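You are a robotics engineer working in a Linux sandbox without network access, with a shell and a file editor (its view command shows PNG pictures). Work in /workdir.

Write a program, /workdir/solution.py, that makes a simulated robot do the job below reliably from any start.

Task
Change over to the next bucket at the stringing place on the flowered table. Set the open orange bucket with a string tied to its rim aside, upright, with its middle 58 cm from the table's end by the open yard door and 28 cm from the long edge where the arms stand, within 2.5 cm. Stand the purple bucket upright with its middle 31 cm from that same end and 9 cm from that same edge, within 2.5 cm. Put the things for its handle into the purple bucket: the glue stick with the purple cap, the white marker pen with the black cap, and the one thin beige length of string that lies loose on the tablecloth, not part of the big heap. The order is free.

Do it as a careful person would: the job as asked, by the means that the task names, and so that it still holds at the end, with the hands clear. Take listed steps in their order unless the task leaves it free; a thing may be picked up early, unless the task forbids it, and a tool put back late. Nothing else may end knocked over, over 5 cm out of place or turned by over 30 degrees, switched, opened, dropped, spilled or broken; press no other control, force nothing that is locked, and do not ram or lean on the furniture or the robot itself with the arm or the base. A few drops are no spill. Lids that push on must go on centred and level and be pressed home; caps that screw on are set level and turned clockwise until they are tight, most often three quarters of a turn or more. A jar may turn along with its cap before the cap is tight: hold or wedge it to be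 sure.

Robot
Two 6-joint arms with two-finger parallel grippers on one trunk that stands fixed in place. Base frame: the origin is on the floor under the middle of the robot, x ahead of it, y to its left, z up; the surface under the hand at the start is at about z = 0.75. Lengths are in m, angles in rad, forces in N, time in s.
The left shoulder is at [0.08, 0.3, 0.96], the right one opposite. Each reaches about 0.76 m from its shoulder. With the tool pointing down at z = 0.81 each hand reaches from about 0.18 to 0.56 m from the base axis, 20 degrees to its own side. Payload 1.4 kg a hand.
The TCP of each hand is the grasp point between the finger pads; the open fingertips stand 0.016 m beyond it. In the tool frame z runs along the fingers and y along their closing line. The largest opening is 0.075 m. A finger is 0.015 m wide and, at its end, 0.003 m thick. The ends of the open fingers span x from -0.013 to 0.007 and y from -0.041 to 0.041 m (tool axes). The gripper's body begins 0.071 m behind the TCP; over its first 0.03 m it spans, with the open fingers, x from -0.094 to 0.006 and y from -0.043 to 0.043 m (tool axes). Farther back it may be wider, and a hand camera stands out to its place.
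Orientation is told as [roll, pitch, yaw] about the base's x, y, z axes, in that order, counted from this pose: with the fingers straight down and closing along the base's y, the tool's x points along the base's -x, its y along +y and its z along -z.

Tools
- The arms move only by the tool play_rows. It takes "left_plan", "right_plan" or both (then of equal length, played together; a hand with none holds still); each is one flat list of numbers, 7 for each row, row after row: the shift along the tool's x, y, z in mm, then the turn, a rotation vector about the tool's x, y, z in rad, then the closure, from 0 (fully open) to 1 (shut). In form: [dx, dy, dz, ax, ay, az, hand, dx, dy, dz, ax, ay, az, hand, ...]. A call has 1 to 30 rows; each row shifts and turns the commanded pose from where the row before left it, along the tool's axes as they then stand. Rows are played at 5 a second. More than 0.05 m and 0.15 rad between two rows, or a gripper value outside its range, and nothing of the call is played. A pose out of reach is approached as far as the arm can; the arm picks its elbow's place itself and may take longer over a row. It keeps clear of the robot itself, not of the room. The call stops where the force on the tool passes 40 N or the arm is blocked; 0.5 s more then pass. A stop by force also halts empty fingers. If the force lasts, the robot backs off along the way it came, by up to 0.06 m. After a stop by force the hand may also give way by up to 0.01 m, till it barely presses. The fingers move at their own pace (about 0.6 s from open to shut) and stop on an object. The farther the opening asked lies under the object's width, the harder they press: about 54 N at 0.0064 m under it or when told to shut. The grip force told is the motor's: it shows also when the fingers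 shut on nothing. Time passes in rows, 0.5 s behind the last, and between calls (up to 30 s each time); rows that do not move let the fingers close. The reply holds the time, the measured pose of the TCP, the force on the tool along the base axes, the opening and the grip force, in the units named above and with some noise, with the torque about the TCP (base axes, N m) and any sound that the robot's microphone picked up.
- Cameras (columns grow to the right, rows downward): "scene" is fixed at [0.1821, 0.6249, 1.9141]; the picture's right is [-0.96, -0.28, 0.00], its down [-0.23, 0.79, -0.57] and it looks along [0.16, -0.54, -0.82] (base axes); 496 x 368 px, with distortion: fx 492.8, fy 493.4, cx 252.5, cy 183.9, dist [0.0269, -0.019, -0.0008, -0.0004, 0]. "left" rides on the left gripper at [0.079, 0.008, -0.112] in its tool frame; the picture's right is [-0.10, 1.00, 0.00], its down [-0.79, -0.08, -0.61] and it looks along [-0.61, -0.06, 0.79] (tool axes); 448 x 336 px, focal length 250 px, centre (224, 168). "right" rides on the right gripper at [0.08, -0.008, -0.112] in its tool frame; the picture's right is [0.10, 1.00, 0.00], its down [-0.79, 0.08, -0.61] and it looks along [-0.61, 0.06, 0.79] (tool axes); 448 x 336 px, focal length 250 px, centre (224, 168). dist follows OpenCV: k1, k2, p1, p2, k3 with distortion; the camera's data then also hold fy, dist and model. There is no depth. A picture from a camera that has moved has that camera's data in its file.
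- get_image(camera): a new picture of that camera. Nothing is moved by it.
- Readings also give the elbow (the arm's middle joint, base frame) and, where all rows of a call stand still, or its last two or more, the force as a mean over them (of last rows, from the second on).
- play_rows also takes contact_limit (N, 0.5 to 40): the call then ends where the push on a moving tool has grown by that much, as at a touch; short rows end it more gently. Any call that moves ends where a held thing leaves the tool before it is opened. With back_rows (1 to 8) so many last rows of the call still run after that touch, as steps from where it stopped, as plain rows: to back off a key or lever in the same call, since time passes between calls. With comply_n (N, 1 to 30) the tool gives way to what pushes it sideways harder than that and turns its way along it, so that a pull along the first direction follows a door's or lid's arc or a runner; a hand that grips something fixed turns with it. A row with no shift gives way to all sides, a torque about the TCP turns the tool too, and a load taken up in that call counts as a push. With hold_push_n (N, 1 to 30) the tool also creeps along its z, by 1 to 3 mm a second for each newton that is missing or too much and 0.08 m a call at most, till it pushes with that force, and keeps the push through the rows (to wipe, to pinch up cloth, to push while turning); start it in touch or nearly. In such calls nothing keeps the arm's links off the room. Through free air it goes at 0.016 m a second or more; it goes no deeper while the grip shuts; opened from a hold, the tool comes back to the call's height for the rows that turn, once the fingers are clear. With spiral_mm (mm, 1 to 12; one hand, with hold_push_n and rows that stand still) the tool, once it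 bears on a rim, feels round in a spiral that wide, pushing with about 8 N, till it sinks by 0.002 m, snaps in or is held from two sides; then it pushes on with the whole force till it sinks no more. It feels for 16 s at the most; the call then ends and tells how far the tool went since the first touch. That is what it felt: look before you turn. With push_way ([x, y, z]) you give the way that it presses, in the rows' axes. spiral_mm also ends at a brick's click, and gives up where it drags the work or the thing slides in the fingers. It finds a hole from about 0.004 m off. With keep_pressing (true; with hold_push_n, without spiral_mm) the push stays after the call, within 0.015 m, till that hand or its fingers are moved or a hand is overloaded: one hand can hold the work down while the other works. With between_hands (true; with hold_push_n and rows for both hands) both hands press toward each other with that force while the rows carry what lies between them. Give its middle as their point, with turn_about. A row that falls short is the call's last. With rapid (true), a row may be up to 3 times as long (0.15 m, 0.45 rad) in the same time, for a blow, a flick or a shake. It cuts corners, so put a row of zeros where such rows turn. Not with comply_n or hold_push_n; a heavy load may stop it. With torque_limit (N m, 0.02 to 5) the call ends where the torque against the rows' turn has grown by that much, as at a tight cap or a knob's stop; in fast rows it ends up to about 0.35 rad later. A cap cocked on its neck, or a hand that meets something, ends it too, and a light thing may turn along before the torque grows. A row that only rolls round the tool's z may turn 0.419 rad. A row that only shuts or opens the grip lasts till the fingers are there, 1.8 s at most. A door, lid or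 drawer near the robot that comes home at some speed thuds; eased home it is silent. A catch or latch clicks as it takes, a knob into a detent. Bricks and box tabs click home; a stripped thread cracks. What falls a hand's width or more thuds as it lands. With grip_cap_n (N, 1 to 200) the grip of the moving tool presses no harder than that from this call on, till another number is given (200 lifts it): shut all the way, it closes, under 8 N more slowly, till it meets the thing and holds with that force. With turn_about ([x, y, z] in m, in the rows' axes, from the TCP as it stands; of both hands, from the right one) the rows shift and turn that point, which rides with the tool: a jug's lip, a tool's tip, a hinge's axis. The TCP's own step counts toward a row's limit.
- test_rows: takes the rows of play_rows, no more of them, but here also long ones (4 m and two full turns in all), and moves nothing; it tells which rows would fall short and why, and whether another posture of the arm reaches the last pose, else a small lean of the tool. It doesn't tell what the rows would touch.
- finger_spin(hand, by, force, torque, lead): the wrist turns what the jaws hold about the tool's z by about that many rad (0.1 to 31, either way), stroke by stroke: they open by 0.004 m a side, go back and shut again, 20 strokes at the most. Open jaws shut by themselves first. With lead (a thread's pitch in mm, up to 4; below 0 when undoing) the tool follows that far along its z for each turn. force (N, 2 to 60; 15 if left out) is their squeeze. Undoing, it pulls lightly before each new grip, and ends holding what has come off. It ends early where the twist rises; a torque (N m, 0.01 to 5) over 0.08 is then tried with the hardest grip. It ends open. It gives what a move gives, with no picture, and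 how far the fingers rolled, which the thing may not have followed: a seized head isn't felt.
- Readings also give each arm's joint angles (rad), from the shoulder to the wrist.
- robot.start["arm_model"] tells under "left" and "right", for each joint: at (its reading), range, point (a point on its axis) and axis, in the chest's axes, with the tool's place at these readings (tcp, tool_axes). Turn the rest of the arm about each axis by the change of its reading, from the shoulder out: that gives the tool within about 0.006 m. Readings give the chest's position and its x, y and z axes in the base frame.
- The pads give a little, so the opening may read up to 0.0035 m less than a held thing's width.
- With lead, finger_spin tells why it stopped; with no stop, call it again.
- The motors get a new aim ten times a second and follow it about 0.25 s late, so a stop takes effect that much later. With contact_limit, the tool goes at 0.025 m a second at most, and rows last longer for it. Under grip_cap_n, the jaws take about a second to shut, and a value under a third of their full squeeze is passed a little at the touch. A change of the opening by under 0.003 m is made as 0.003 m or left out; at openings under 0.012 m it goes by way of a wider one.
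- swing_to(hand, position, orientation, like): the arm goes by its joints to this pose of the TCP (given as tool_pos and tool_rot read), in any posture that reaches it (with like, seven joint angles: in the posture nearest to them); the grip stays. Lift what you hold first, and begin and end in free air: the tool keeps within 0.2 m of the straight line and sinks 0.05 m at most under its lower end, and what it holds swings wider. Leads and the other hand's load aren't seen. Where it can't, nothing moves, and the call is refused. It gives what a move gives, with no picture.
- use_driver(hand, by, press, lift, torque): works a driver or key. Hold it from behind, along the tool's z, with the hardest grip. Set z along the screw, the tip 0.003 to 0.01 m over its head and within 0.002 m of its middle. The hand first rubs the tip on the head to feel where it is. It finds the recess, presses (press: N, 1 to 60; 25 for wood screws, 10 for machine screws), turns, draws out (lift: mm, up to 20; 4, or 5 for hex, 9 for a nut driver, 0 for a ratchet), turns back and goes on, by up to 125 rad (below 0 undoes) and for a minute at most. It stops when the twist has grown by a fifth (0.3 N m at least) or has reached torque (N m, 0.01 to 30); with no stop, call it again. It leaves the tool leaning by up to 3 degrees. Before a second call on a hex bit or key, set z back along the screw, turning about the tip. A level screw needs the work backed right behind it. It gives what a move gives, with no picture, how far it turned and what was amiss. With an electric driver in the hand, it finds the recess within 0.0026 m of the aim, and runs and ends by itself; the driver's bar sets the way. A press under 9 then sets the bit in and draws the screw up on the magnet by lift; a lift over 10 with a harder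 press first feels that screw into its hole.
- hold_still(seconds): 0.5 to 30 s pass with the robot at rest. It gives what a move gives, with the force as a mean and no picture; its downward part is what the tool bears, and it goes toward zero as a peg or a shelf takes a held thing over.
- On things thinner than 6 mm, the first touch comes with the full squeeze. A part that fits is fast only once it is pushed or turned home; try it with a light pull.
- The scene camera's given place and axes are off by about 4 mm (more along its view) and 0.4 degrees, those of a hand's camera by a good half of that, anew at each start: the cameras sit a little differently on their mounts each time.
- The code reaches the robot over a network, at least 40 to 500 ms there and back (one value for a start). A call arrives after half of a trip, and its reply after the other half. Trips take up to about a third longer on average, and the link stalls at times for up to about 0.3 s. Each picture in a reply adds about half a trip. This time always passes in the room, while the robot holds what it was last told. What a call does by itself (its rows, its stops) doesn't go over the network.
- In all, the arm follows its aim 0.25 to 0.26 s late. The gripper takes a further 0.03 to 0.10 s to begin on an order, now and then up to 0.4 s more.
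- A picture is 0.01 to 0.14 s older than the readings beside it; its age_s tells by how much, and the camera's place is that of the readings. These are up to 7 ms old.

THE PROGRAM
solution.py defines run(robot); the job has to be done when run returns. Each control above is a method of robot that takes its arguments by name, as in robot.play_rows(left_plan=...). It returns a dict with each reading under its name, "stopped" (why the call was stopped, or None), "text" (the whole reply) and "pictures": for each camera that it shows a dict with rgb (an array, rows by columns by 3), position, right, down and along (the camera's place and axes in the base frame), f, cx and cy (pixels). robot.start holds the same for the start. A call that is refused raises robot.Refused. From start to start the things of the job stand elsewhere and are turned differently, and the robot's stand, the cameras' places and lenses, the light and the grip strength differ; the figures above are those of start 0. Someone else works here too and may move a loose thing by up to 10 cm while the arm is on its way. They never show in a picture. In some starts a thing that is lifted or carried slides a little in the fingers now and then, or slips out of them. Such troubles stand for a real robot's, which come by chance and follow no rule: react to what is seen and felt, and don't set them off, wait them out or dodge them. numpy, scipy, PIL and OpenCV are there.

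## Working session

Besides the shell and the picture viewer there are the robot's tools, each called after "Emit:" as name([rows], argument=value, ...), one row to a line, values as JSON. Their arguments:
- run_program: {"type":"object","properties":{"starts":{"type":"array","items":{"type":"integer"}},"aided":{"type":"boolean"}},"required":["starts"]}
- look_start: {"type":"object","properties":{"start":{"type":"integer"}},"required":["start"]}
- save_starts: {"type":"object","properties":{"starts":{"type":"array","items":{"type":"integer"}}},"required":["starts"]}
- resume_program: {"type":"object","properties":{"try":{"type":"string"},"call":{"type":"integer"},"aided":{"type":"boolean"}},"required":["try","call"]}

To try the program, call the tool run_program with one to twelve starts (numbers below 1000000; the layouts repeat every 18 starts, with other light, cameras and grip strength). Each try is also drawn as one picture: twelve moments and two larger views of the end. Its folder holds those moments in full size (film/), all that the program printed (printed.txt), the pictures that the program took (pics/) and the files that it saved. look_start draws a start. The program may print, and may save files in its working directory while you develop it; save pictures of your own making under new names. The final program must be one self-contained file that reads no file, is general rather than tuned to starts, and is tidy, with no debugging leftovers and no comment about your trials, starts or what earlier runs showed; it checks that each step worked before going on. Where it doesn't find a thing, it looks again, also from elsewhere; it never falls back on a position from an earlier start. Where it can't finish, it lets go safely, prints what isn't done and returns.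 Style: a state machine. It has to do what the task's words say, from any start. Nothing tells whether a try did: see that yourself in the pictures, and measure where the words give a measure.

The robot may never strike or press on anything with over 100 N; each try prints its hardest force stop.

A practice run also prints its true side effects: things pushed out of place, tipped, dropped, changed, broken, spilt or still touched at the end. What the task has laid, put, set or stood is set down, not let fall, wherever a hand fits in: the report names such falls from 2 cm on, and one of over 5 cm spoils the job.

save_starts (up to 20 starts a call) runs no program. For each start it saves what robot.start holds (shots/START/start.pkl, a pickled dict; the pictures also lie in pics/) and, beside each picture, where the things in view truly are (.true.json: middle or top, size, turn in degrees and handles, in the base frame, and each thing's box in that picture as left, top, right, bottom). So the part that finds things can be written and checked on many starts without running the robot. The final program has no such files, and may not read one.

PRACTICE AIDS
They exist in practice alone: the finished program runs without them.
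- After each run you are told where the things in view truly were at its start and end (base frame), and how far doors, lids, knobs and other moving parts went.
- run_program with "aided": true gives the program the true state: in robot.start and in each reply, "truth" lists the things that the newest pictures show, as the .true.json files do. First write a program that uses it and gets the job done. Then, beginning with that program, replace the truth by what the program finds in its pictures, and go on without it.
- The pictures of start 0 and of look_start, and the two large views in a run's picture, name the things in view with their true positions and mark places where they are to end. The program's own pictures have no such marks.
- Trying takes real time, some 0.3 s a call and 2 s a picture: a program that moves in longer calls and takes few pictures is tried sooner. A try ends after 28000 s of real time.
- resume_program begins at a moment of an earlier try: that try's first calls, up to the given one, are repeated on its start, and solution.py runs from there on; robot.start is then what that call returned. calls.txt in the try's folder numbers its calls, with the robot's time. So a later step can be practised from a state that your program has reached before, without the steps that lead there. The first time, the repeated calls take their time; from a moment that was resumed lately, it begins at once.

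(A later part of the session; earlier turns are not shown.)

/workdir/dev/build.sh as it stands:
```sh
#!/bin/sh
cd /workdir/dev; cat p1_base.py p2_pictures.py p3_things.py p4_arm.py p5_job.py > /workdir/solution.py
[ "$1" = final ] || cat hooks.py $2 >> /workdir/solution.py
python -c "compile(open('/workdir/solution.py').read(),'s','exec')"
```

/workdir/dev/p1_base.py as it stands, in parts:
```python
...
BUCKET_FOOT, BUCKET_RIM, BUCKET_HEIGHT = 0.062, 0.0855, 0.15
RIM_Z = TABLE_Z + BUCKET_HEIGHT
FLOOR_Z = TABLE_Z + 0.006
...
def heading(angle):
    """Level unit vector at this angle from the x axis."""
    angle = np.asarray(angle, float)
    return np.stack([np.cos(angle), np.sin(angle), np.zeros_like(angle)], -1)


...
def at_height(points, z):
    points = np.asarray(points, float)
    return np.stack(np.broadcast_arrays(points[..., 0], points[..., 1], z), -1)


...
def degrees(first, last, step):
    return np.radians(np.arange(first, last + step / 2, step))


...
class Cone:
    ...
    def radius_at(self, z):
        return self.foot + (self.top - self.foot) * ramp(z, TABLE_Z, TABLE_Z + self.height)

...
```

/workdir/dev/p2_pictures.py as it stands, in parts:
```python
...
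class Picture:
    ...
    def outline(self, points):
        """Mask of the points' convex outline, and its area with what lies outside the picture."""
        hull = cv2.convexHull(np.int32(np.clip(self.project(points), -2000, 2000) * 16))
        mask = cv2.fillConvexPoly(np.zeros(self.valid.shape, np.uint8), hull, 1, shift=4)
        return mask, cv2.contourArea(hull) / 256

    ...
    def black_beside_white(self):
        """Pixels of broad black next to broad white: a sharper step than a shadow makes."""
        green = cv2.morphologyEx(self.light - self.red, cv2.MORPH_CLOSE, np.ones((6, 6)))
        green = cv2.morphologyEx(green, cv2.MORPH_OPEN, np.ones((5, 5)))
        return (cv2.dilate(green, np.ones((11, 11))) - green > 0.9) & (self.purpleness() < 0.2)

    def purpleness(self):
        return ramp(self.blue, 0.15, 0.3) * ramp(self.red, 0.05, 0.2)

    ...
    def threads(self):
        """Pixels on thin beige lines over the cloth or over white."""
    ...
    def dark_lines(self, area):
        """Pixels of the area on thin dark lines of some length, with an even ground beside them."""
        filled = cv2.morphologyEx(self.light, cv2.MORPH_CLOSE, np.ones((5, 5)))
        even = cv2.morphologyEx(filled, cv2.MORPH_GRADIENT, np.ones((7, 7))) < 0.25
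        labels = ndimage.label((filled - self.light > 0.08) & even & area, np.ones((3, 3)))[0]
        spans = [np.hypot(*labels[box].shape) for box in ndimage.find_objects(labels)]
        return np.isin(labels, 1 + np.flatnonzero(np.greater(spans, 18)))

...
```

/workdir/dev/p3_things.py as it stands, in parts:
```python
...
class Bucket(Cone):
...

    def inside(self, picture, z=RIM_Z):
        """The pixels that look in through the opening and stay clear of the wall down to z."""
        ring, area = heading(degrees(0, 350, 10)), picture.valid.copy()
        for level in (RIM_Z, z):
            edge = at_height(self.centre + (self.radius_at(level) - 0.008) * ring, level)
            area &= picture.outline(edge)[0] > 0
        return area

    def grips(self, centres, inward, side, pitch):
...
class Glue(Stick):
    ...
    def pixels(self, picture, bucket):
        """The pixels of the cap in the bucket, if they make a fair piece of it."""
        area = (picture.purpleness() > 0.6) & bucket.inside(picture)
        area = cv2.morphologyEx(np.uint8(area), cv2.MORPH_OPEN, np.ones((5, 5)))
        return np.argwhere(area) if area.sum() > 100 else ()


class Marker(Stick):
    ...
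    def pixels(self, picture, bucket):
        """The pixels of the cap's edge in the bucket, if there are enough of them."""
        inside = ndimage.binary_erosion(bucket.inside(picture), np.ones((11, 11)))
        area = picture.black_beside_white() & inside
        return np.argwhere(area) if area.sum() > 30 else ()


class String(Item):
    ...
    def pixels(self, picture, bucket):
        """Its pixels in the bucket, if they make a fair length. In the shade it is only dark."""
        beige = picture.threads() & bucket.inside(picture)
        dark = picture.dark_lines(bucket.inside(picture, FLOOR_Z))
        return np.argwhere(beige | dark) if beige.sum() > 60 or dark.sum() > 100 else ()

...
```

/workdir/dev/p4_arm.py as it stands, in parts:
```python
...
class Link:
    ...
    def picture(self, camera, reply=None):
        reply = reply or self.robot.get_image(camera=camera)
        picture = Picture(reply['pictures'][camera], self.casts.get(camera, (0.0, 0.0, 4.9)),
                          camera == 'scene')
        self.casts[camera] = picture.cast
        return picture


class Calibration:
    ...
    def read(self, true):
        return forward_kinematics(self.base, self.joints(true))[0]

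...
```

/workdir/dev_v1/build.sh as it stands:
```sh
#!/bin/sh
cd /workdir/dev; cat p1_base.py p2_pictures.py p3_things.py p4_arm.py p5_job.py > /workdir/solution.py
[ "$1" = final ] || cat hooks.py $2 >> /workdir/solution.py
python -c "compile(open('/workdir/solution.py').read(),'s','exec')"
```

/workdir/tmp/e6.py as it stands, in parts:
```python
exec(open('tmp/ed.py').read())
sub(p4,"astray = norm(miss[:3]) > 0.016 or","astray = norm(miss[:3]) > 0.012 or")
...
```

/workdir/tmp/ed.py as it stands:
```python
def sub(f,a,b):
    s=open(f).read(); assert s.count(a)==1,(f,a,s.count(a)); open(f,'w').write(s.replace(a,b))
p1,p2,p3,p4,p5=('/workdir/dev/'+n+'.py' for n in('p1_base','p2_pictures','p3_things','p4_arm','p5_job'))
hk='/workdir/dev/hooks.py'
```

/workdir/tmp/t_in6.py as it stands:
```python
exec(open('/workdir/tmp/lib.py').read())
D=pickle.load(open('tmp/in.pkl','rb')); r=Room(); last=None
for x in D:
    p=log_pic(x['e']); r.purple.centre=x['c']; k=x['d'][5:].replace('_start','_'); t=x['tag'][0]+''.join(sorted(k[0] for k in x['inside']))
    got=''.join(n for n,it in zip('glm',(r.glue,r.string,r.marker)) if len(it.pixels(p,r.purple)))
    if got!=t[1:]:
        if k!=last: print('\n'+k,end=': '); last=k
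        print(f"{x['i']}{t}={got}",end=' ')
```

```bash
cd /workdir && python - <<'E'
exec(open('tmp/ed.py').read())
sub(p3,'''    def inside(self, picture, z=RIM_Z):
        """The pixels that look in through the opening and stay clear of the wall down to z."""
        ring, area = heading(degrees(0, 350, 10)), picture.valid.copy()
        for level in (RIM_Z, z):
            edge = at_height(self.centre + (self.radius_at(level) - 0.008) * ring, level)
            area &= picture.outline(edge)[0] > 0
        return area
''','''    def inside(self, picture):
        """Masks of what shows through the opening: all of it, the floor, and the floor's edge."""
        def disc(radius, z):
            ring = self.centre + radius * heading(degrees(0, 350, 10))
            return picture.outline(at_height(ring, z))[0] > 0

        opening = disc(BUCKET_RIM - 0.008, RIM_Z) & picture.valid
        floor = opening & disc(BUCKET_FOOT - 0.008, FLOOR_Z)
        return opening, floor, opening & disc(BUCKET_FOOT + 0.004, FLOOR_Z) & ~floor
''')
sub(p3,"(picture.purpleness() > 0.6) & bucket.inside(picture)\n","(picture.purpleness() > 0.6) & bucket.inside(picture)[0]\n")
sub(p3,'''        inside = ndimage.binary_erosion(bucket.inside(picture), np.ones((11, 11)))
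        area = picture.black_beside_white() & inside
        return np.argwhere(area) if area.sum() > 30 else ()
''','''        opening, _, dark_edge = bucket.inside(picture)
        opening = ndimage.binary_erosion(opening, np.ones((11, 11)))
        area = picture.black_beside_white() & opening & ~dark_edge
        return np.argwhere(area) if area.sum() > 45 else ()
''')
sub(p3,'''        beige = picture.threads() & bucket.inside(picture)
        dark = picture.dark_lines(bucket.inside(picture, FLOOR_Z))
''','''        opening, floor, _ = bucket.inside(picture)
        beige, dark = picture.threads() & opening, picture.dark_lines(floor)
''')
E
python tmp/t_in6.py; cat dev/p1_base.py; cat dev/hooks.py
```

```text
012_0: 22Cglm=gm 
012_14: 13Cl= 14Cl= 15Cl= 17Fl= 18Fl= 
014_29: 18Clm=m 
014_31: 22Cglm=gm 
014_33: 21Clm=m 
017_34: 19Fl= 
018_2: 13Cl= 14Cl= 15Cl= 17Fl= 18Fl= 42Flm=m 43Flm= 44Flm= 45Flm=m 47Flm= 50Flm= 64Flm=m 65Flm= 66Flm= 67Flm=m 69Flm= 72Flm= 
018_21: 16Cl= 17Cl= 18Cl= 20Fl= 21Fl= 23Fl= 24Fl= 25Fl= 
018_34: 13Cl= 14Cl= 15Cl= 17Fl= 18Fl= 20Fl= 21Fl= 22Fl= 23Fl= 30Fl= 31Fl= 32Fl= 33Fl= 35Fl= 42Fl= 43Fl= 
019_39: 16Cl= 17Cl= 18Cl= 20Fl= 21Fl= 28Fl= 29Fl= 32Fl= 39Clm=m 43Cglm=gl 
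019_41: 23Fl= 24Fl= 27Fl= 44Fl= 45Fl= 46Fl= 49Fl= 
019_42: 17Fl= 18Fl= 20Fl= 
019_43: 23Fl= 24Fl= 28Fl= 30Fl= 45Fl= 46Fl= 50Fl= 52Fl= 
019_45: 21Cglm=gm """Changes over to the next bucket at the stringing place.

The orange bucket is set aside, the purple one is stood at the stringing place, and the loose
string, the glue stick and the marker pen are put into it.

Everything is measured in the scene camera's frame. Each picture of a hand camera is matched
against the tablecloth's pattern, which tells how far that hand truly is from its readings.
Poses are 4 x 4 matrices, spheres are rows of x, y, z and radius, units are m, rad and N.
"""
from collections import Counter, namedtuple
from enum import Enum, auto

import cv2
import numpy as np
from scipy import ndimage, sparse
from scipy.optimize import least_squares
from scipy.sparse.csgraph import dijkstra
from scipy.spatial.distance import cdist
from scipy.spatial.transform import Rotation

# The job. A place is (from the long edge by the arms, from the end by the yard door).
ORANGE_PLACE = (0.28, 0.58)
PURPLE_PLACE = (0.09, 0.31)
PLACE_TOLERANCE = 0.025

# Sizes of the things.
TABLE_Z = 0.75
BUCKET_FOOT, BUCKET_RIM, BUCKET_HEIGHT = 0.062, 0.0855, 0.15
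RIM_Z = TABLE_Z + BUCKET_HEIGHT
FLOOR_Z = TABLE_Z + 0.006
STACK_HEIGHT = 0.19
STRING_LENGTH = 0.21

# The robot.
REACH = 0.74
FULL_GAP = 0.075
TIP_LENGTH = 0.016
PAD_OFFSET = 0.009
SHOULDER_OFFSET, UPPER_ARM, FOREARM, WRIST = 0.02, 0.264, 0.252, 0.074
ELBOW_OFFSET = 0.24
TCP_FROM_WRIST = np.array([0.044, 0.0, 0.166])
JOINT_LOW = np.array([-1.6, -0.7, 0.62, -1.48, -1.3, -1.98])
JOINT_HIGH = np.array([1.6, 1.9, 2.9, 1.48, 1.3, 1.98])
PLATFORM = np.array([[-0.2, -0.43, 0.81], [0.162, 0.43, 0.87]])

UP = np.array([0.0, 0.0, 1.0])
FINGERS_DOWN = np.diag([-1.0, 1.0, -1.0])
NO_SPHERES = np.zeros((0, 4))


class Setback(Exception):
    """A step did not work out; the job steps back and goes on from what it then sees."""


# ---------------------------------------------------------------------------------- geometry

def norm(vectors):
    return np.linalg.norm(vectors, axis=-1)


def unit(vectors):
    return vectors / np.maximum(norm(vectors), 1e-9)[..., None]


def heading(angle):
    """Level unit vector at this angle from the x axis."""
    angle = np.asarray(angle, float)
    return np.stack([np.cos(angle), np.sin(angle), np.zeros_like(angle)], -1)


def bearing(vectors):
    return np.arctan2(vectors[..., 1], vectors[..., 0])


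def at_height(points, z):
    points = np.asarray(points, float)
    return np.stack(np.broadcast_arrays(points[..., 0], points[..., 1], z), -1)


def apart(one, other):
    """Distance as seen from above."""
    return norm(np.asarray(one)[..., :2] - np.asarray(other)[..., :2])


def turn(vector):
    return Rotation.from_rotvec(vector).as_matrix()


def turn_vector(matrix):
    return Rotation.from_matrix(matrix).as_rotvec()


def attitude(yaw, pitch=0.0, roll=0.0):
    """Tool axes; with a positive pitch the fingers point away from the camera's side."""
    angles = np.stack(np.broadcast_arrays(roll, -np.asarray(pitch), yaw), -1)
    return Rotation.from_euler('xyz', angles).as_matrix() @ FINGERS_DOWN


def make_pose(position, axes):
    position, axes = np.asarray(position), np.asarray(axes)
    pose = np.zeros(np.broadcast_shapes(position.shape[:-1], axes.shape[:-2]) + (4, 4))
    pose[..., :3, :3], pose[..., :3, 3], pose[..., 3, 3] = axes, position, 1.0
    return pose


def place_of(pose):
    return pose[..., :3, 3]


def axes_of(pose):
    return pose[..., :3, :3]


def shifted(pose, by):
    return make_pose(place_of(pose) + by, axes_of(pose))


def nudged(pose, by):
    """The pose shifted by by[:3] and turned about its own origin by by[3:]."""
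    return make_pose(place_of(pose) + by[:3], turn(by[3:]) @ axes_of(pose))


def difference(pose, target):
    """The nudge that takes the pose to the target."""
    return np.r_[place_of(target) - place_of(pose), turn_vector(axes_of(target) @ axes_of(pose).T)]


def carried(pose, rows):
    """Points or spheres given in the frame of each pose, in the base frame."""
    points = rows[..., :3] @ np.swapaxes(axes_of(pose), -1, -2) + place_of(pose)[..., None, :]
    rest = np.broadcast_to(rows[..., 3:], points.shape[:-1] + (rows.shape[-1] - 3,))
    return np.concatenate([points, rest], -1)


def spheres_at(points, radius):
    points = np.asarray(points, float)
    radii = np.broadcast_to(radius, points.shape[:-1])
    return np.concatenate([points, radii[..., None]], -1)


def lowest(spheres):
    return (spheres[..., 2] - spheres[..., 3]).min(-1)


def combinations(*ranges):
    """One flat array for each range, together running through all combinations."""
    return [grid.ravel() for grid in np.meshgrid(*ranges, indexing='ij')]


def degrees(first, last, step):
    return np.radians(np.arange(first, last + step / 2, step))


def ramp(values, low, high):
    """0 at low, 1 at high, straight in between."""
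    return np.clip((values - low) / (high - low), 0.0, 1.0)


def steps_along(poses, length, angle=0.12):
    """Poses at most this far apart that lead from the first of the given ones through the rest."""
    steps = []
    for start, end in zip(poses, poses[1:]):
        change = difference(start, end)
        count = int(max(norm(change[:3]) / length, norm(change[3:]) / angle)) + 1
        steps += [nudged(start, change * (i + 1) / count) for i in range(count)]
    return np.array(steps)


# ------------------------------------------------------------------------------------ shapes

class Cone:
    """A round, tapering thing that stands on the table: a bucket, or a stack of upturned ones."""

    def __init__(self, centre, foot, top, height, hollow=False):
        self.centre = centre
        self.foot, self.top, self.height, self.hollow = foot, top, height, hollow

    def radius_at(self, z):
        return self.foot + (self.top - self.foot) * ramp(z, TABLE_Z, TABLE_Z + self.height)

    def distance(self, points):
        radius, rise = apart(points, self.centre), points[..., 2] - TABLE_Z
        flare = self.top - self.foot
        share = ((radius - self.foot) * flare + rise * self.height) / (flare**2 + self.height**2)
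        share = np.clip(share, 0.0, 1.0)
        side = np.hypot(radius - self.foot - share * flare, rise - share * self.height)
        if self.hollow:
            return side
        ends = np.maximum(rise - self.height, -rise)
        return np.where(radius < self.radius_at(points[..., 2]), np.maximum(ends, -side), side)

    def spheres(self):
        heights = TABLE_Z + np.linspace(0.02, self.height, 4)
        return spheres_at(at_height(self.centre, heights), self.radius_at(heights))

    def moved_to(self, centre):
        return Cone(centre, self.foot, self.top, self.height, self.hollow)

    def wall_share(self, picture, colour, low=0.05, high=0.135):
        """How much of the outer wall that should show between these heights has this colour."""
        angle, z = combinations(degrees(0, 355, 5), TABLE_Z + np.linspace(low, high, 6))
        points = at_height(self.centre + self.radius_at(z)[:, None] * heading(angle), z)
        normals = heading(angle) - (self.top - self.foot) / self.height * UP
        facing = (unit(picture.eye - points) * normals).sum(-1) > 0.12
        return picture.sample(colour * picture.valid, points[facing]).sum() / max(facing.sum(), 40)


class Lump:
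    """A thing of any shape, as a set of spheres."""

    def __init__(self, spheres):
        self.balls = spheres

    def distance(self, points):
        least = np.full(points.shape[:-1], np.inf)
        spheres = self.spheres()
        if len(spheres):
            low, high = spheres[:, :3].min(0), spheres[:, :3].max(0)
            least = norm(points - np.clip(points, low, high)) - spheres[:, 3].max()
            near = least < 0.08
            least[near] = (cdist(points[near], spheres[:, :3]) - spheres[:, 3]).min(-1)
        return least

    def spheres(self):
        return self.balls


def clearances(spheres, obstacles):
    """Distance of each sphere from the obstacles and the robot's platform."""
    points = spheres[..., :3]
    least = norm(points - np.clip(points, *PLATFORM))
    for obstacle in obstacles:
        least = np.minimum(least, obstacle.distance(points))
    return least - spheres[..., 3]


def clearance(spheres, obstacles):
    return clearances(spheres, obstacles).min(-1)


def hand_spheres(gap):
    """The fingers, the gripper's body and the camera, in the tool frame."""
    half = gap / 2
    finger = [(-0.001, 0.002, 0.013, 0.003), (-0.002, 0.003, 0.0, 0.005),
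              (-0.016, 0.002, 0.0, 0.004), (-0.002, 0.006, -0.018, 0.007),
              (-0.03, 0.004, -0.016, 0.005), (-0.005, 0.011, -0.037, 0.01),
              (-0.042, 0.006, -0.033, 0.007), (-0.056, 0.008, -0.048, 0.007)]
    rows = [(x, side * (half + y), z, r) for side in (-1, 1) for x, y, z, r in finger]
    for x in np.linspace(-0.08, -0.006, 5):
        rows += [(x, y * (half + 0.027), -0.06, 0.008) for y in (-1, -0.33, 0.33, 1)]
    for x in np.linspace(-0.086, -0.002, 5):
        rows += [(x, y, -0.078, 0.008) for y in (-0.035, 0.035)]
    rows += [(-0.044, 0.0, z, 0.032) for z in (-0.11, -0.14, -0.17)]
    rows += [(x, 0.0, -0.119 - 0.07 * x, 0.008) for x in np.linspace(0.0, 0.075, 6)]
    rows += [(0.091, y, -0.125, 0.018) for y in (-0.008, 0.008)]
    return np.array(rows)


# -------------------------------------------------------------------------------- kinematics

def inverse_kinematics(base, poses):
    """Heading, shoulder, elbow, wrist pitch, lean and roll for each pose, whatever their limits."""
    axes = axes_of(poses)
    x, y, z = axes[..., 0], axes[..., 1], axes[..., 2]
    wrist = place_of(poses) - axes @ TCP_FROM_WRIST - base
    course = bearing(wrist)
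    outward, across = heading(course), heading(course + np.pi / 2)
    lean = np.arcsin(np.clip((z * across).sum(-1), -1.0, 1.0))
    pitch = np.arctan2((z * outward).sum(-1), -z[..., 2])
    front = outward * np.cos(pitch)[..., None] + UP * np.sin(pitch)[..., None]
    roll = np.arctan2((front * y).sum(-1), -(front * x).sum(-1))
    out = (wrist * outward).sum(-1) - SHOULDER_OFFSET - WRIST * np.sin(pitch)
    up = wrist[..., 2] + WRIST * np.cos(pitch)
    cosine = (out**2 + up**2 - UPPER_ARM**2 - FOREARM**2) / (2 * UPPER_ARM * FOREARM)
    bend = np.arccos(np.clip(cosine, -1.0, 1.0))
    shoulder = np.arctan2(out, up) - np.arctan2(FOREARM * np.sin(bend),
                                                UPPER_ARM + FOREARM * np.cos(bend))
    elbow = bend + ELBOW_OFFSET
    return np.stack([course, shoulder, elbow, np.pi - pitch - shoulder - elbow, lean, roll], -1)


def forward_kinematics(base, joints):
    """The tool's pose for each set of joints, and spheres round the forearm and the wrist."""
    course, shoulder, elbow, wrist, lean, roll = np.moveaxis(joints, -1, 0)[..., None]
    outward, across = heading(course[..., 0]), heading(course[..., 0] + np.pi / 2)

    def link(angle):
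        return np.sin(angle) * outward + np.cos(angle) * UP

    elbow_at = base + SHOULDER_OFFSET * outward + UPPER_ARM * link(shoulder)
    hinge_at = elbow_at + FOREARM * link(shoulder + elbow - ELBOW_OFFSET)
    hanging, front = link(shoulder + elbow + wrist), link(shoulder + elbow + wrist - np.pi / 2)
    wrist_at = hinge_at + WRIST * hanging
    sideways = np.cos(lean) * across - np.sin(lean) * hanging
    axes = np.stack([np.sin(roll) * sideways - np.cos(roll) * front,
                     np.cos(roll) * sideways + np.sin(roll) * front,
                     np.cos(lean) * hanging + np.sin(lean) * across], -1)
    links = np.stack([(elbow_at + hinge_at) / 2, hinge_at, wrist_at + 0.025 * front,
                      wrist_at + 0.055 * front], -2)
    return (make_pose(wrist_at + axes @ TCP_FROM_WRIST, axes),
            spheres_at(links, np.array([0.04, 0.045, 0.037, 0.037])))




# ---- development hooks
import pickle as _pk, time as _tm, builtins as _bi, traceback as _tb
_dbg = open('dbg.txt', 'w'); _log = []; _J = {}
def dbg(*a): _bi.print(*a, file=_dbg, flush=True)
def print(*a): _bi.print(*a); dbg('  !!', *a)
def mm(v): return '-' if v is None else np.round(np.asarray(v) * 1000).astype(int).tolist()
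def dg(v): return np.round(np.degrees(v), 1).tolist()
def att_of(P):
    R = axes_of(P); return dg(Rotation.from_matrix(R @ FINGERS_DOWN).as_euler('xyz')[::-1] * (1, -1, 1))
_NAMES = {'paper bucket with a string': 'O', 'paper bucket': 'P', 'glue stick': 'G', 'marker pen': 'M', 'stray string': 'S'}
def _picture(self, camera, reply=None, _f=Link.picture):
    fresh = reply is None
    reply = reply or self.robot.get_image(camera=camera)
    p = _f(self, camera, reply)
    if fresh:
        _log.append(dict(cam=camera, pic=reply['pictures'][camera], state={k: v for k, v in self.readings.items() if k not in ('pictures', 'text', 'truth')}, truth=reply.get('truth'), tag=_J.get('state'), obj=p))
        dbg('  pic', len(_log) - 1, camera, ' '.join(f"{_NAMES[t['name']]}{mm(t['centre'])}t{t.get('tilt')}" for t in reply.get('truth') or [] if t['name'] in _NAMES and t.get('tilt') != 180).replace(', ', ','))
    return p
Link.picture = _picture
def _play(self, _f=Link.play, **a):
    _J['calls'] = _J.get('calls', 0) + 1; r = _f(self, **a)
    if r: dbg('  stop:', r.split('; the commanded')[0].replace('the force on the tool changed by as much as was asked', 'touch'), a.get('contact_limit'))
    return r
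Link.play = _play
def _look(self, cloth, _f=Arm.look):
    o = self.calibration.offsets.copy(); g = self.pose; p = _f(self, cloth); e = difference(self.read_pose, self.pose); n = difference(g, self.pose)
    dbg('   at', mm(place_of(self.pose)), att_of(self.pose), 'err', mm(e[:3]), dg(e[3:]), 'NOREG' if (o == self.calibration.offsets).all() else ('new', mm(n[:3]), dg(norm(n[3:]))))
    return p
Arm.look = _look
def _feel(self, z, beyond, _f=Arm.feel_down):
    T = [(mm(place_of(self.pose)[2] - z), self.link.readings[self.side + '_force'][2])]
    def sh(*a, **k):
        r = Arm.shift(self, *a, **k); T.append((mm(place_of(self.pose)[2] - z), self.link.readings[self.side + '_force'][2])); return r
    self.shift = sh
    try: r = _f(self, z, beyond)
    finally: del self.shift
    dbg('   feel', mm(r), 'at', mm(place_of(self.pose)), ' '.join(f'{a}/{b}' for a, b in T)); return r
Arm.feel_down = _feel
def _fb(self, picture, _f=Room.find_buckets):
    r = _f(self, picture); _dbg.write('   sees ' + ''.join(b.name[0] for b in r) + '|'); return r
Room.find_buckets = _fb
def _summary(j):
    r = j.room
    return ' '.join(f'{n}{mm(t.centre)}' for n, t in zip('OPSMG', r.buckets + r.items)).replace(', ', ',')
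for _s in State:
    if _s is State.DONE: continue
    def _wrap(self, _f=getattr(Job, _s.name.lower()), _n=_s.name):
        _J['state'] = _n; t = _tm.process_time()
        dbg(_n, getattr(self.thing, 'name', ''), 't', self.link.readings['clock'])
        try: return _f(self)
        finally:
            if _n == 'SURVEY': dbg('   corner', mm(self.room.table.corner), dg(self.room.table.yaw), 'stacks', [mm(s.centre) for s in self.room.stacks], 'heap', len(self.room.heap.balls))
            if _n in ('SURVEY', 'SET_BUCKET_DOWN', 'FIND_ITEM', 'REACH_ITEM', 'INSPECT', 'RECOVER', 'REACH_BUCKET'): dbg('   ', _summary(self), 'cpu', round(_tm.process_time() - t, 1))
            if _n in ('REACH_BUCKET', 'REACH_ITEM', 'CARRY_ITEM') and self.plan.arm:
                P = self.plan.poses.reshape(-1, 4, 4)
                dbg('   plan', round(self.plan.cost, 2), self.plan.arm.side, *[(mm(place_of(p)), att_of(p)) for p in (P[(0, -1), :] if len(P) > 1 else P)])
            if _n.startswith(('GRIP', 'CARRY')): dbg('   gap', self.arm.gap)
    setattr(Job, _s.name.lower(), _wrap)
def _aplay(self, aims, _f=Arm.play):
    r = _f(self, aims); d = difference(self.aim, self.read_pose)
    extra = [l for l in self.link.readings['text'].split('\n') if l.strip() and l.split(':')[0] not in self.link.readings and not l.startswith(('truth', 'left', 'right', 'chest'))]
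    extra = [l for l in extra if not __import__('re').fullmatch(r'(played|Played|done|ok).{0,25}', l)]
    if norm(d[:3]) > 0.016 or norm(d[3:]) > 0.08 or extra: dbg('   play', _J.get('calls'), self.side, 'off', mm(d[:3]), dg(norm(d[3:])), 'aim', mm(place_of(self.aim)), att_of(self.aim), '|'.join(extra)[:300])
    return r
Arm.play = _aplay
def _cu(self, _f=Arm.catch_up):
    d = difference(self.aim, self.read_pose); _J.setdefault('cu', []).append((round(1000 * norm(d[:3])), dg(norm(d[3:])))); r = _f(self)
    if r: dbg('   CATCHUP', mm(d[:3]), dg(norm(d[3:])))
    return r
Arm.catch_up = _cu
def run(robot):
    job = Job(robot)
    try: job.run()
    except Exception: dbg(_tb.format_exc()); _bi.print(_tb.format_exc()[-600:])
    for e in _log:
        p = e.pop('obj'); e['camera'] = p.camera; e['valid'] = np.packbits(p.valid); e['cast'] = p.cast
    r = job.room; dbg('cu', max(_J.get('cu')))
    _pk.dump(dict(start=robot.start, log=_log, corner=r.table.corner, yaw=r.table.yaw, stacks=[s.centre for s in r.stacks], heap=r.heap.balls), open('log.pkl', 'wb'))
def _press(self, force, _f=Arm.press):
    a = self.push; _f(self, force); dbg('   press', a, '->', self.push, 'friction', self.friction, mm(place_of(self.pose)))
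Arm.press = _press
```

```bash
cd /workdir && sh dev/build.sh dev && cat tmp/ev.py
```

```text
import pickle,sys,glob,numpy as np,re
for d in sorted(sum([glob.glob('runs/'+a+'*') for a in sys.argv[1:]],[])):
    L=pickle.load(open(d+'/log.pkl','rb')); S={t['name']:t for t in L['start']['truth'] if t.get('tilt')!=180}
    n=int(d.split('start')[1]); P0=[t for e in L['log'][:6] for t in e['truth'] if t['name']=='marker pen']
    ex,ey=np.array(P0[0]['centre'][:2])+(-.07,.57)
    E={}
    for e in L['log']: E.update({t['name']:t for t in e['truth'] if t.get('tilt')!=180})
    o=np.array(E['paper bucket with a string']['centre'][:2])-(ex+.28,ey-.58); pc=np.array(E['paper bucket']['centre']); p=pc[:2]-(ex+.09,ey-.31)
    txt=open(d+'/dbg.txt').read()
    print(d[5:],'L%d'%(n%18),'corner',np.round(1000*(L['corner'][:2]-(ex,ey))).astype(int),'O',np.round(o*1000).astype(int),'P',np.round(p*1000).astype(int),*[f"{k[0]}:{1000*np.linalg.norm((np.array(E[k]['centre'])-pc)[:2]):.0f}/{E[k]['centre'][2]*1000:.0f}" for k in('stray string','marker pen','glue stick')],'moves',txt.count('\nGRIP_BUCKET'),'rel',re.findall(r'plan ([\d.]+) \w+ .*\n   gap 0\.0[12]\d*\nSTOW',txt))
```

Emit:
run_program(starts=[300,301,302,303,304,305,306,307,308,309,310,311], aided=false)

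```text
start 300: the program ran to its end; ended at 485 s after 218 calls; force stops 0; side effects: none; picture: runs/020_start300/film.png
truly, at the start (base frame, m): paper bucket with a string middle [0.365, -0.09, 0.826], turned -66.0 degrees; work table top [0.55, -0.29, 0.75], turned -90.0 degrees; paper bucket middle [0.54, -0.05, 0.825], turned -90.0 degrees; glue stick middle [0.292, -0.302, 0.798], turned 155.0 degrees; marker pen middle [0.32, -0.23, 0.759], turned 0.0 degrees; stray string middle [0.337, 0.221, 0.751]; bundle string middle [0.409, -0.366, 0.779]; bundle string middle [0.411, -0.368, 0.779]; bundle string middle [0.414, -0.366, 0.777]; bundle string middle [0.41, -0.367, 0.777]; bundle string middle [0.401, -0.373, 0.78]; bundle string middle [0.409, -0.371, 0.779]; bundle string middle [0.405, -0.374, 0.781]; string offcut middle [0.411, -0.307, 0.757]; bundle string middle [0.404, -0.372, 0.779]; bundle string middle [0.405, -0.371, 0.777]
truly, at the end (base frame, m): paper bucket with a string middle [0.527, -0.23, 0.826], turned -91.0 degrees; paper bucket middle [0.342, 0.031, 0.825], turned -69.0 degrees; glue stick middle [0.334, -0.005, 0.807], turned -65.0 degrees; marker pen middle [0.342, 0.03, 0.78], turned -9.0 degrees; stray string middle [0.31, 0.038, 0.759]; string offcut middle [0.312, -0.503, 0.782]; long loose string middle [0.402, -0.514, 0.803]; string offcut middle [0.326, -0.413, 0.766]; string heap middle [0.404, -0.512, 0.773]; bundle string middle [0.395, -0.385, 0.78]; bundle string middle [0.391, -0.382, 0.778]; bundle string middle [0.397, -0.385, 0.779]; bundle string middle [0.397, -0.383, 0.78]; bundle string middle [0.393, -0.377, 0.779]; bundle string middle [0.398, -0.376, 0.78]; bundle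 string middle [0.401, -0.377, 0.779]
The job is done.

start 301: the program ran to its end; ended at 456 s after 248 calls; force stops 0; side effects: none; picture: runs/020_start301/film.png
truly, at the start (base frame, m): paper bucket with a string middle [0.365, 0.01, 0.826], turned -66.0 degrees; work table top [0.55, -0.19, 0.75], turned -90.0 degrees; paper bucket middle [0.54, 0.05, 0.825], turned -90.0 degrees; glue stick middle [0.262, -0.205, 0.798], turned 159.0 degrees; marker pen middle [0.32, -0.13, 0.759], turned 0.0 degrees; stray string middle [0.337, 0.321, 0.751]; bundle string middle [0.395, -0.285, 0.78]; bundle string middle [0.397, -0.283, 0.78]; bundle string middle [0.397, -0.285, 0.779]; bundle string middle [0.398, -0.276, 0.78]; bundle string middle [0.405, -0.274, 0.781]; bundle string middle [0.401, -0.277, 0.779]; bundle string middle [0.393, -0.277, 0.779]; bundle string middle [0.401, -0.273, 0.78]; bundle string middle [0.391, -0.282, 0.778]; string offcut middle [0.451, -0.31, 0.791]
truly, at the end (base frame, m): paper bucket with a string middle [0.53, -0.139, 0.826], turned -93.0 degrees; paper bucket middle [0.343, 0.125, 0.825], turned -97.0 degrees; glue stick middle [0.309, 0.127, 0.807], turned -147.0 degrees; marker pen middle [0.347, 0.122, 0.78], turned 69.0 degrees; stray string middle [0.33, 0.106, 0.76]; string offcut middle [0.312, -0.403, 0.782]; long loose string middle [0.402, -0.414, 0.803]; string heap middle [0.404, -0.412, 0.773]; string offcut middle [0.326, -0.313, 0.766]; tumbler middle [0.34, -0.73, 0.796], turned -90.0 degrees; bundle string middle [0.395, -0.285, 0.78]; bundle string middle [0.391, -0.282, 0.778]; bundle string middle [0.397, -0.285, 0.779]; bundle string middle [0.397, -0.283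, 0.78]; bundle string middle [0.393, -0.277, 0.779]; bundle string middle [0.398, -0.276, 0.78]
GRIP_ITEM: the loose string still lies on the table
CARRY_ITEM: the marker pen can not be set into the bucket as it is held
The job is done.

start 302: the program ran to its end; ended at 495 s after 268 calls; force stops 0; side effects: none; picture: runs/020_start302/film.png
truly, at the start (base frame, m): paper bucket with a string middle [0.365, 0.01, 0.826], turned -66.0 degrees; work table top [0.55, -0.19, 0.75], turned -90.0 degrees; paper bucket middle [0.54, 0.05, 0.825], turned -90.0 degrees; glue stick middle [0.299, -0.176, 0.798], turned -173.0 degrees; marker pen middle [0.32, -0.13, 0.759], turned 0.0 degrees; stray string middle [0.337, 0.321, 0.751]; bundle string middle [0.395, -0.285, 0.78]; bundle string middle [0.397, -0.283, 0.78]; bundle string middle [0.398, -0.276, 0.78]; bundle string middle [0.397, -0.285, 0.779]; bundle string middle [0.405, -0.274, 0.781]; bundle string middle [0.401, -0.277, 0.779]; bundle string middle [0.393, -0.277, 0.779]; bundle string middle [0.401, -0.273, 0.78]; bundle string middle [0.391, -0.282, 0.778]; string offcut middle [0.451, -0.31, 0.791]
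truly, at the end (base frame, m): paper bucket with a string middle [0.531, -0.143, 0.826], turned -91.0 degrees; paper bucket middle [0.339, 0.133, 0.825], turned -69.0 degrees; glue stick middle [0.305, 0.117, 0.808], turned -100.0 degrees; marker pen middle [0.343, 0.133, 0.78], turned 77.0 degrees; stray string middle [0.317, 0.109, 0.76]; string offcut middle [0.312, -0.403, 0.782]; long loose string middle [0.402, -0.414, 0.803]; string heap middle [0.404, -0.412, 0.773]; string offcut middle [0.326, -0.313, 0.766]; tumbler middle [0.34, -0.73, 0.796], turned -90.0 degrees; bundle string middle [0.395, -0.285, 0.78]; bundle string middle [0.397, -0.285, 0.779]; bundle string middle [0.391, -0.282, 0.778]; bundle string middle [0.397, -0.283, 0.78]; bundle string middle [0.393, -0.277, 0.779]; string offcut middle [0.451, -0.31, 0.791]
GRIP_ITEM: the loose string still lies on the table
The job is done.

start 303: the program ran to its end; ended at 478 s after 222 calls; force stops 0; side effects: none; picture: runs/020_start303/film.png
truly, at the start (base frame, m): paper bucket with a string middle [0.365, -0.04, 0.826], turned -66.0 degrees; work table top [0.55, -0.24, 0.75], turned -90.0 degrees; paper bucket middle [0.54, 0.0, 0.825], turned -90.0 degrees; glue stick middle [0.282, -0.258, 0.798], turned 45.0 degrees; marker pen middle [0.32, -0.18, 0.759], turned 0.0 degrees; stray string middle [0.337, 0.271, 0.751]; bundle string middle [0.405, -0.324, 0.781]; bundle string middle [0.401, -0.323, 0.78]; bundle string middle [0.398, -0.326, 0.78]; bundle string middle [0.409, -0.316, 0.779]; bundle string middle [0.411, -0.318, 0.779]; bundle string middle [0.409, -0.321, 0.779]; bundle string middle [0.401, -0.327, 0.779]; bundle string middle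 [0.393, -0.327, 0.779]; bundle string middle [0.404, -0.322, 0.779]; bundle string middle [0.397, -0.333, 0.78]
truly, at the end (base frame, m): paper bucket with a string middle [0.53, -0.185, 0.826], turned -97.0 degrees; paper bucket middle [0.341, 0.085, 0.825], turned -70.0 degrees; glue stick middle [0.32, 0.055, 0.807], turned 174.0 degrees; marker pen middle [0.34, 0.084, 0.78], turned 138.0 degrees; stray string middle [0.304, 0.066, 0.76]; string offcut middle [0.312, -0.453, 0.782]; long loose string middle [0.402, -0.464, 0.803]; string heap middle [0.404, -0.462, 0.773]; string offcut middle [0.326, -0.363, 0.766]; bundle string middle [0.395, -0.335, 0.78]; bundle string middle [0.391, -0.332, 0.778]; bundle string middle [0.397, -0.335, 0.779]; bundle string middle [0.397, -0.333, 0.78]; bundle string middle [0.393, -0.327, 0.779]; bundle string middle [0.398, -0.326, 0.78]; bundle string middle [0.401, -0.327, 0.779]
The job is done.

start 304: the program ran to its end; ended at 445 s after 196 calls; force stops 0; side effects: marker pen was let fall 3 cm into its place; picture: runs/020_start304/film.png
truly, at the start (base frame, m): paper bucket with a string middle [0.415, -0.09, 0.826], turned -66.0 degrees; work table top [0.6, -0.29, 0.75], turned -90.0 degrees; paper bucket middle [0.59, -0.05, 0.825], turned -90.0 degrees; glue stick middle [0.359, -0.276, 0.798], turned -110.0 degrees; marker pen middle [0.37, -0.23, 0.759], turned 0.0 degrees; stray string middle [0.387, 0.221, 0.751]; bundle string middle [0.443, -0.377, 0.779]; bundle string middle [0.451, -0.373, 0.78]; bundle string middle [0.448, -0.376, 0.78]; bundle string middle [0.459, -0.366, 0.779]; string offcut middle [0.443, -0.326, 0.755]; bundle string middle [0.454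, -0.372, 0.779]; bundle string middle [0.455, -0.374, 0.781]; bundle string middle [0.461, -0.368, 0.779]; bundle string middle [0.451, -0.377, 0.779]; bundle string middle [0.455, -0.371, 0.777]
truly, at the end (base frame, m): paper bucket with a string middle [0.581, -0.238, 0.826], turned -90.0 degrees; paper bucket middle [0.386, 0.03, 0.825], turned -68.0 degrees; glue stick middle [0.394, 0.002, 0.807], turned 84.0 degrees; marker pen middle [0.387, 0.03, 0.78], turned -4.0 degrees; stray string middle [0.362, 0.025, 0.759]; string offcut middle [0.362, -0.503, 0.782]; string offcut middle [0.376, -0.413, 0.766]; long loose string middle [0.452, -0.514, 0.803]; string heap middle [0.454, -0.512, 0.773]; bundle string middle [0.445, -0.385, 0.78]; bundle string middle [0.441, -0.382, 0.778]; bundle string middle [0.447, -0.383, 0.78]; bundle string middle [0.447, -0.385, 0.779]; bundle string middle [0.443, -0.377, 0.779]; bundle string middle [0.448, -0.376, 0.78]; bundle string middle [0.451, -0.377, 0.779]
The job is done.

start 305: the program ran to its end; ended at 388 s after 190 calls; force stops 0; side effects: none; picture: runs/020_start305/film.png
truly, at the start (base frame, m): paper bucket with a string middle [0.415, -0.04, 0.826], turned -66.0 degrees; work table top [0.6, -0.24, 0.75], turned -90.0 degrees; paper bucket middle [0.59, 0.0, 0.825], turned -90.0 degrees; glue stick middle [0.368, -0.291, 0.798], turned 14.0 degrees; marker pen middle [0.37, -0.18, 0.759], turned 0.0 degrees; stray string middle [0.387, 0.271, 0.751]; bundle string middle [0.443, -0.327, 0.779]; bundle string middle [0.448, -0.326, 0.78]; bundle string middle [0.451, -0.323, 0.78]; bundle string middle [0.441, -0.332, 0.778]; bundle string middle [0.445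, -0.335, 0.78]; bundle string middle [0.447, -0.333, 0.78]; bundle string middle [0.451, -0.327, 0.779]; bundle string middle [0.455, -0.324, 0.781]; bundle string middle [0.449, -0.326, 0.777]; bundle string middle [0.447, -0.335, 0.779]
truly, at the end (base frame, m): paper bucket with a string middle [0.579, -0.188, 0.826], turned -91.0 degrees; paper bucket middle [0.384, 0.088, 0.825], turned -67.0 degrees; glue stick middle [0.403, 0.082, 0.794], turned 76.0 degrees; marker pen middle [0.387, 0.085, 0.78], turned 55.0 degrees; stray string middle [0.375, 0.07, 0.759]; string offcut middle [0.362, -0.453, 0.782]; long loose string middle [0.452, -0.464, 0.803]; string offcut middle [0.376, -0.363, 0.766]; string heap middle [0.454, -0.462, 0.773]; bundle string middle [0.445, -0.335, 0.78]; bundle string middle [0.441, -0.332, 0.778]; bundle string middle [0.447, -0.335, 0.779]; bundle string middle [0.447, -0.333, 0.78]; bundle string middle [0.443, -0.327, 0.779]; bundle string middle [0.448, -0.326, 0.78]; bundle string middle [0.451, -0.327, 0.779]
The job is done.

start 306: the program ran to its end; ended at 428 s after 241 calls; force stops 0; side effects: none; picture: runs/020_start306/film.png
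truly, at the start (base frame, m): paper bucket with a string middle [0.4, -0.092, 0.826], turned -94.0 degrees; work table top [0.6, -0.29, 0.75], turned -90.0 degrees; paper bucket middle [0.59, -0.05, 0.825], turned -90.0 degrees; glue stick middle [0.374, -0.281, 0.798], turned 112.0 degrees; marker pen middle [0.37, -0.23, 0.759], turned 0.0 degrees; stray string middle [0.387, 0.221, 0.751]; bundle string middle [0.451, -0.373, 0.78]; bundle string middle [0.443, -0.377, 0.779]; bundle string middle [0.448, -0.376, 0.78]; bundle string middle [0.459, -0.366, 0.779]; string offcut middle [0.443, -0.326, 0.755]; bundle string middle [0.455, -0.374, 0.781]; bundle string middle [0.454, -0.372, 0.779]; bundle string middle [0.461, -0.368, 0.779]; bundle string middle [0.451, -0.377, 0.779]; bundle string middle [0.455, -0.371, 0.777]
truly, at the end (base frame, m): paper bucket with a string middle [0.576, -0.239, 0.826], turned -134.0 degrees; paper bucket middle [0.39, 0.034, 0.825], turned -68.0 degrees; glue stick middle [0.393, -0.001, 0.807], turned 99.0 degrees; marker pen middle [0.391, 0.031, 0.781], turned 1.0 degrees; stray string middle [0.34, 0.037, 0.76]; string offcut middle [0.362, -0.503, 0.782]; string offcut middle [0.376, -0.413, 0.766]; long loose string middle [0.452, -0.514, 0.803]; string heap middle [0.454, -0.512, 0.773]; bundle string middle [0.445, -0.385, 0.78]; bundle string middle [0.441, -0.382, 0.778]; bundle string middle [0.447, -0.385, 0.779]; bundle string middle [0.447, -0.383, 0.78]; bundle string middle [0.443, -0.377, 0.779]; bundle string middle [0.448, -0.376, 0.78]; bundle string middle [0.451, -0.377, 0.779]
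The job is done.

start 307: the program ran to its end; ended at 489 s after 285 calls; force stops 0; side effects: none; picture: runs/020_start307/film.png
truly, at the start (base frame, m): paper bucket with a string middle [0.295, 0.01, 0.826], turned 177.0 degrees; work table top [0.5, -0.19, 0.75], turned -90.0 degrees; paper bucket middle [0.49, 0.05, 0.825], turned -90.0 degrees; glue stick middle [0.263, -0.231, 0.798], turned 174.0 degrees; marker pen middle [0.27, -0.13, 0.759], turned 0.0 degrees; stray string middle [0.287, 0.321, 0.751]; string offcut middle [0.401, -0.31, 0.791]; bundle string middle [0.355, -0.274, 0.781]; bundle string middle [0.359, -0.271, 0.779]; bundle string middle [0.361, -0.268, 0.779]; bundle string middle [0.351, -0.277, 0.779]; bundle string middle [0.351, -0.273, 0.78]; bundle string middle [0.347, -0.283, 0.78]; bundle string middle [0.359, -0.266, 0.779]; bundle string middle [0.364, -0.266, 0.777]; bundle string middle [0.353, -0.277, 0.778]
truly, at the end (base frame, m): paper bucket with a string middle [0.477, -0.137, 0.826], turned 140.0 degrees; paper bucket middle [0.288, 0.135, 0.825], turned -88.0 degrees; glue stick middle [0.262, 0.122, 0.808], turned -65.0 degrees; marker pen middle [0.291, 0.136, 0.781], turned 94.0 degrees; stray string middle [0.269, 0.133, 0.76]; string offcut middle [0.262, -0.403, 0.782]; long loose string middle [0.352, -0.414, 0.803]; string heap middle [0.354, -0.412, 0.773]; string offcut middle [0.276, -0.313, 0.766]; bundle string middle [0.345, -0.285, 0.78]; bundle string middle [0.347, -0.285, 0.779]; bundle string middle [0.347, -0.283, 0.78]; bundle string middle [0.341, -0.282, 0.778]; tumbler middle [0.29, -0.73, 0.796], turned -90.0 degrees; bundle string middle [0.343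, -0.277, 0.779]; bundle string middle [0.348, -0.276, 0.78]
REACH_BUCKET: there is no clear way for the orange bucket
The job is done.

start 308: the program ran to its end; ended at 429 s after 195 calls; force stops 0; side effects: none; picture: runs/020_start308/film.png
truly, at the start (base frame, m): paper bucket with a string middle [0.415, -0.04, 0.826], turned -66.0 degrees; work table top [0.6, -0.24, 0.75], turned -90.0 degrees; paper bucket middle [0.59, 0.0, 0.825], turned -90.0 degrees; glue stick middle [0.355, -0.25, 0.798], turned -126.0 degrees; marker pen middle [0.37, -0.18, 0.759], turned 0.0 degrees; stray string middle [0.387, 0.271, 0.751]; bundle string middle [0.443, -0.327, 0.779]; bundle string middle [0.448, -0.326, 0.78]; bundle string middle [0.441, -0.332, 0.778]; bundle string middle [0.451, -0.323, 0.78]; bundle string middle [0.445, -0.335, 0.78]; bundle string middle [0.447, -0.333, 0.78]; bundle string middle [0.451, -0.327, 0.779]; bundle string middle [0.455, -0.324, 0.781]; bundle string middle [0.447, -0.335, 0.779]; bundle string middle [0.449, -0.326, 0.777]
truly, at the end (base frame, m): paper bucket with a string middle [0.579, -0.185, 0.826], turned -91.0 degrees; paper bucket middle [0.388, 0.083, 0.825], turned -67.0 degrees; glue stick middle [0.366, 0.093, 0.808], turned -77.0 degrees; marker pen middle [0.392, 0.079, 0.78], turned 55.0 degrees; stray string middle [0.357, 0.076, 0.759]; string offcut middle [0.362, -0.453, 0.782]; long loose string middle [0.452, -0.464, 0.803]; string offcut middle [0.376, -0.363, 0.766]; string heap middle [0.454, -0.462, 0.773]; bundle string middle [0.445, -0.335, 0.78]; bundle string middle [0.441, -0.332, 0.778]; bundle string middle [0.447, -0.335, 0.779]; bundle string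 middle [0.447, -0.333, 0.78]; bundle string middle [0.443, -0.327, 0.779]; bundle string middle [0.448, -0.326, 0.78]; bundle string middle [0.451, -0.327, 0.779]
The job is done.

start 309: the program ran to its end; ended at 508 s after 280 calls; force stops 0; side effects: none; picture: runs/020_start309/film.png
truly, at the start (base frame, m): paper bucket with a string middle [0.315, 0.01, 0.826], turned -66.0 degrees; work table top [0.5, -0.19, 0.75], turned -90.0 degrees; paper bucket middle [0.49, 0.05, 0.825], turned -90.0 degrees; glue stick middle [0.282, -0.235, 0.798], turned 49.0 degrees; marker pen middle [0.27, -0.13, 0.759], turned 0.0 degrees; stray string middle [0.287, 0.321, 0.751]; string offcut middle [0.401, -0.31, 0.791]; bundle string middle [0.355, -0.274, 0.781]; bundle string middle [0.359, -0.271, 0.779]; bundle string middle [0.361, -0.268, 0.779]; bundle string middle [0.351, -0.277, 0.779]; bundle string middle [0.359, -0.266, 0.779]; bundle string middle [0.364, -0.266, 0.777]; bundle string middle [0.351, -0.273, 0.78]; bundle string middle [0.347, -0.283, 0.78]; bundle string middle [0.353, -0.277, 0.778]
truly, at the end (base frame, m): paper bucket with a string middle [0.48, -0.142, 0.826], turned -103.0 degrees; paper bucket middle [0.283, 0.131, 0.825], turned -98.0 degrees; glue stick middle [0.28, 0.099, 0.807], turned 172.0 degrees; marker pen middle [0.284, 0.131, 0.78], turned 17.0 degrees; stray string middle [0.279, 0.169, 0.76]; string offcut middle [0.262, -0.403, 0.782]; long loose string middle [0.352, -0.414, 0.803]; string heap middle [0.354, -0.412, 0.773]; string offcut middle [0.276, -0.313, 0.766]; bundle string middle [0.345, -0.285, 0.78]; string offcut middle [0.401, -0.31, 0.791]; bundle string middle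 [0.347, -0.285, 0.779]; bundle string middle [0.347, -0.283, 0.78]; bundle string middle [0.341, -0.282, 0.778]; tumbler middle [0.29, -0.73, 0.796], turned -90.0 degrees; bundle string middle [0.343, -0.277, 0.779]
GRIP_ITEM: the loose string still lies on the table
The job is done.

start 310: the program ran to its end; ended at 416 s after 232 calls; force stops 0; side effects: none; picture: runs/020_start310/film.png
truly, at the start (base frame, m): paper bucket with a string middle [0.415, 0.01, 0.826], turned -66.0 degrees; work table top [0.6, -0.19, 0.75], turned -90.0 degrees; paper bucket middle [0.59, 0.05, 0.825], turned -90.0 degrees; glue stick middle [0.379, -0.171, 0.798], turned -123.0 degrees; marker pen middle [0.37, -0.13, 0.759], turned 0.0 degrees; stray string middle [0.387, 0.321, 0.751]; bundle string middle [0.445, -0.285, 0.78]; bundle string middle [0.441, -0.282, 0.778]; bundle string middle [0.443, -0.277, 0.779]; bundle string middle [0.447, -0.283, 0.78]; bundle string middle [0.447, -0.285, 0.779]; bundle string middle [0.448, -0.276, 0.78]; bundle string middle [0.451, -0.277, 0.779]; bundle string middle [0.451, -0.273, 0.78]; bundle string middle [0.449, -0.276, 0.777]; bundle string middle [0.455, -0.274, 0.781]
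truly, at the end (base frame, m): paper bucket with a string middle [0.58, -0.14, 0.826], turned -90.0 degrees; paper bucket middle [0.396, 0.134, 0.825], turned -93.0 degrees; glue stick middle [0.383, 0.111, 0.808], turned 10.0 degrees; marker pen middle [0.395, 0.132, 0.78], turned 2.0 degrees; stray string middle [0.385, 0.097, 0.766]; string offcut middle [0.362, -0.403, 0.782]; long loose string middle [0.452, -0.414, 0.803]; string offcut middle [0.376, -0.313, 0.766]; string heap middle [0.454, -0.412, 0.773]; tumbler middle [0.39, -0.73, 0.796], turned -90.0 degrees; bundle string middle [0.445, -0.285, 0.78]; bundle string middle [0.441, -0.282, 0.778]; bundle string middle [0.447, -0.285, 0.779]; bundle string middle [0.447, -0.283, 0.78]; bundle string middle [0.443, -0.277, 0.779]; bundle string middle [0.448, -0.276, 0.78]
GRIP_ITEM: the loose string still lies on the table
The job is done.

start 311: the program ran to its end; ended at 389 s after 214 calls; force stops 0; side effects: none; picture: runs/020_start311/film.png
truly, at the start (base frame, m): paper bucket with a string middle [0.365, -0.04, 0.826], turned -66.0 degrees; work table top [0.55, -0.24, 0.75], turned -90.0 degrees; paper bucket middle [0.54, 0.0, 0.825], turned -90.0 degrees; glue stick middle [0.33, -0.251, 0.798], turned -29.0 degrees; marker pen middle [0.32, -0.18, 0.759], turned 0.0 degrees; stray string middle [0.337, 0.271, 0.751]; bundle string middle [0.405, -0.324, 0.781]; bundle string middle [0.401, -0.323, 0.78]; bundle string middle [0.398, -0.326, 0.78]; bundle string middle [0.409, -0.316, 0.779]; bundle string middle [0.411, -0.318, 0.779]; bundle string middle [0.409, -0.321, 0.779]; bundle string middle [0.404, -0.322, 0.779]; bundle string middle [0.401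, -0.327, 0.779]; bundle string middle [0.393, -0.327, 0.779]; bundle string middle [0.397, -0.333, 0.78]
truly, at the end (base frame, m): paper bucket with a string middle [0.529, -0.196, 0.826], turned -97.0 degrees; paper bucket middle [0.348, 0.082, 0.825], turned -68.0 degrees; glue stick middle [0.343, 0.052, 0.807], turned 116.0 degrees; marker pen middle [0.349, 0.081, 0.78], turned -5.0 degrees; stray string middle [0.311, 0.085, 0.76]; string offcut middle [0.312, -0.453, 0.782]; long loose string middle [0.402, -0.464, 0.803]; string heap middle [0.404, -0.462, 0.773]; string offcut middle [0.326, -0.363, 0.766]; bundle string middle [0.395, -0.335, 0.78]; bundle string middle [0.391, -0.332, 0.778]; bundle string middle [0.397, -0.335, 0.779]; bundle string middle [0.397, -0.333, 0.78]; bundle string middle [0.393, -0.327, 0.779]; bundle string middle [0.398, -0.326, 0.78]; bundle string middle [0.401, -0.327, 0.779]
The job is done.
```

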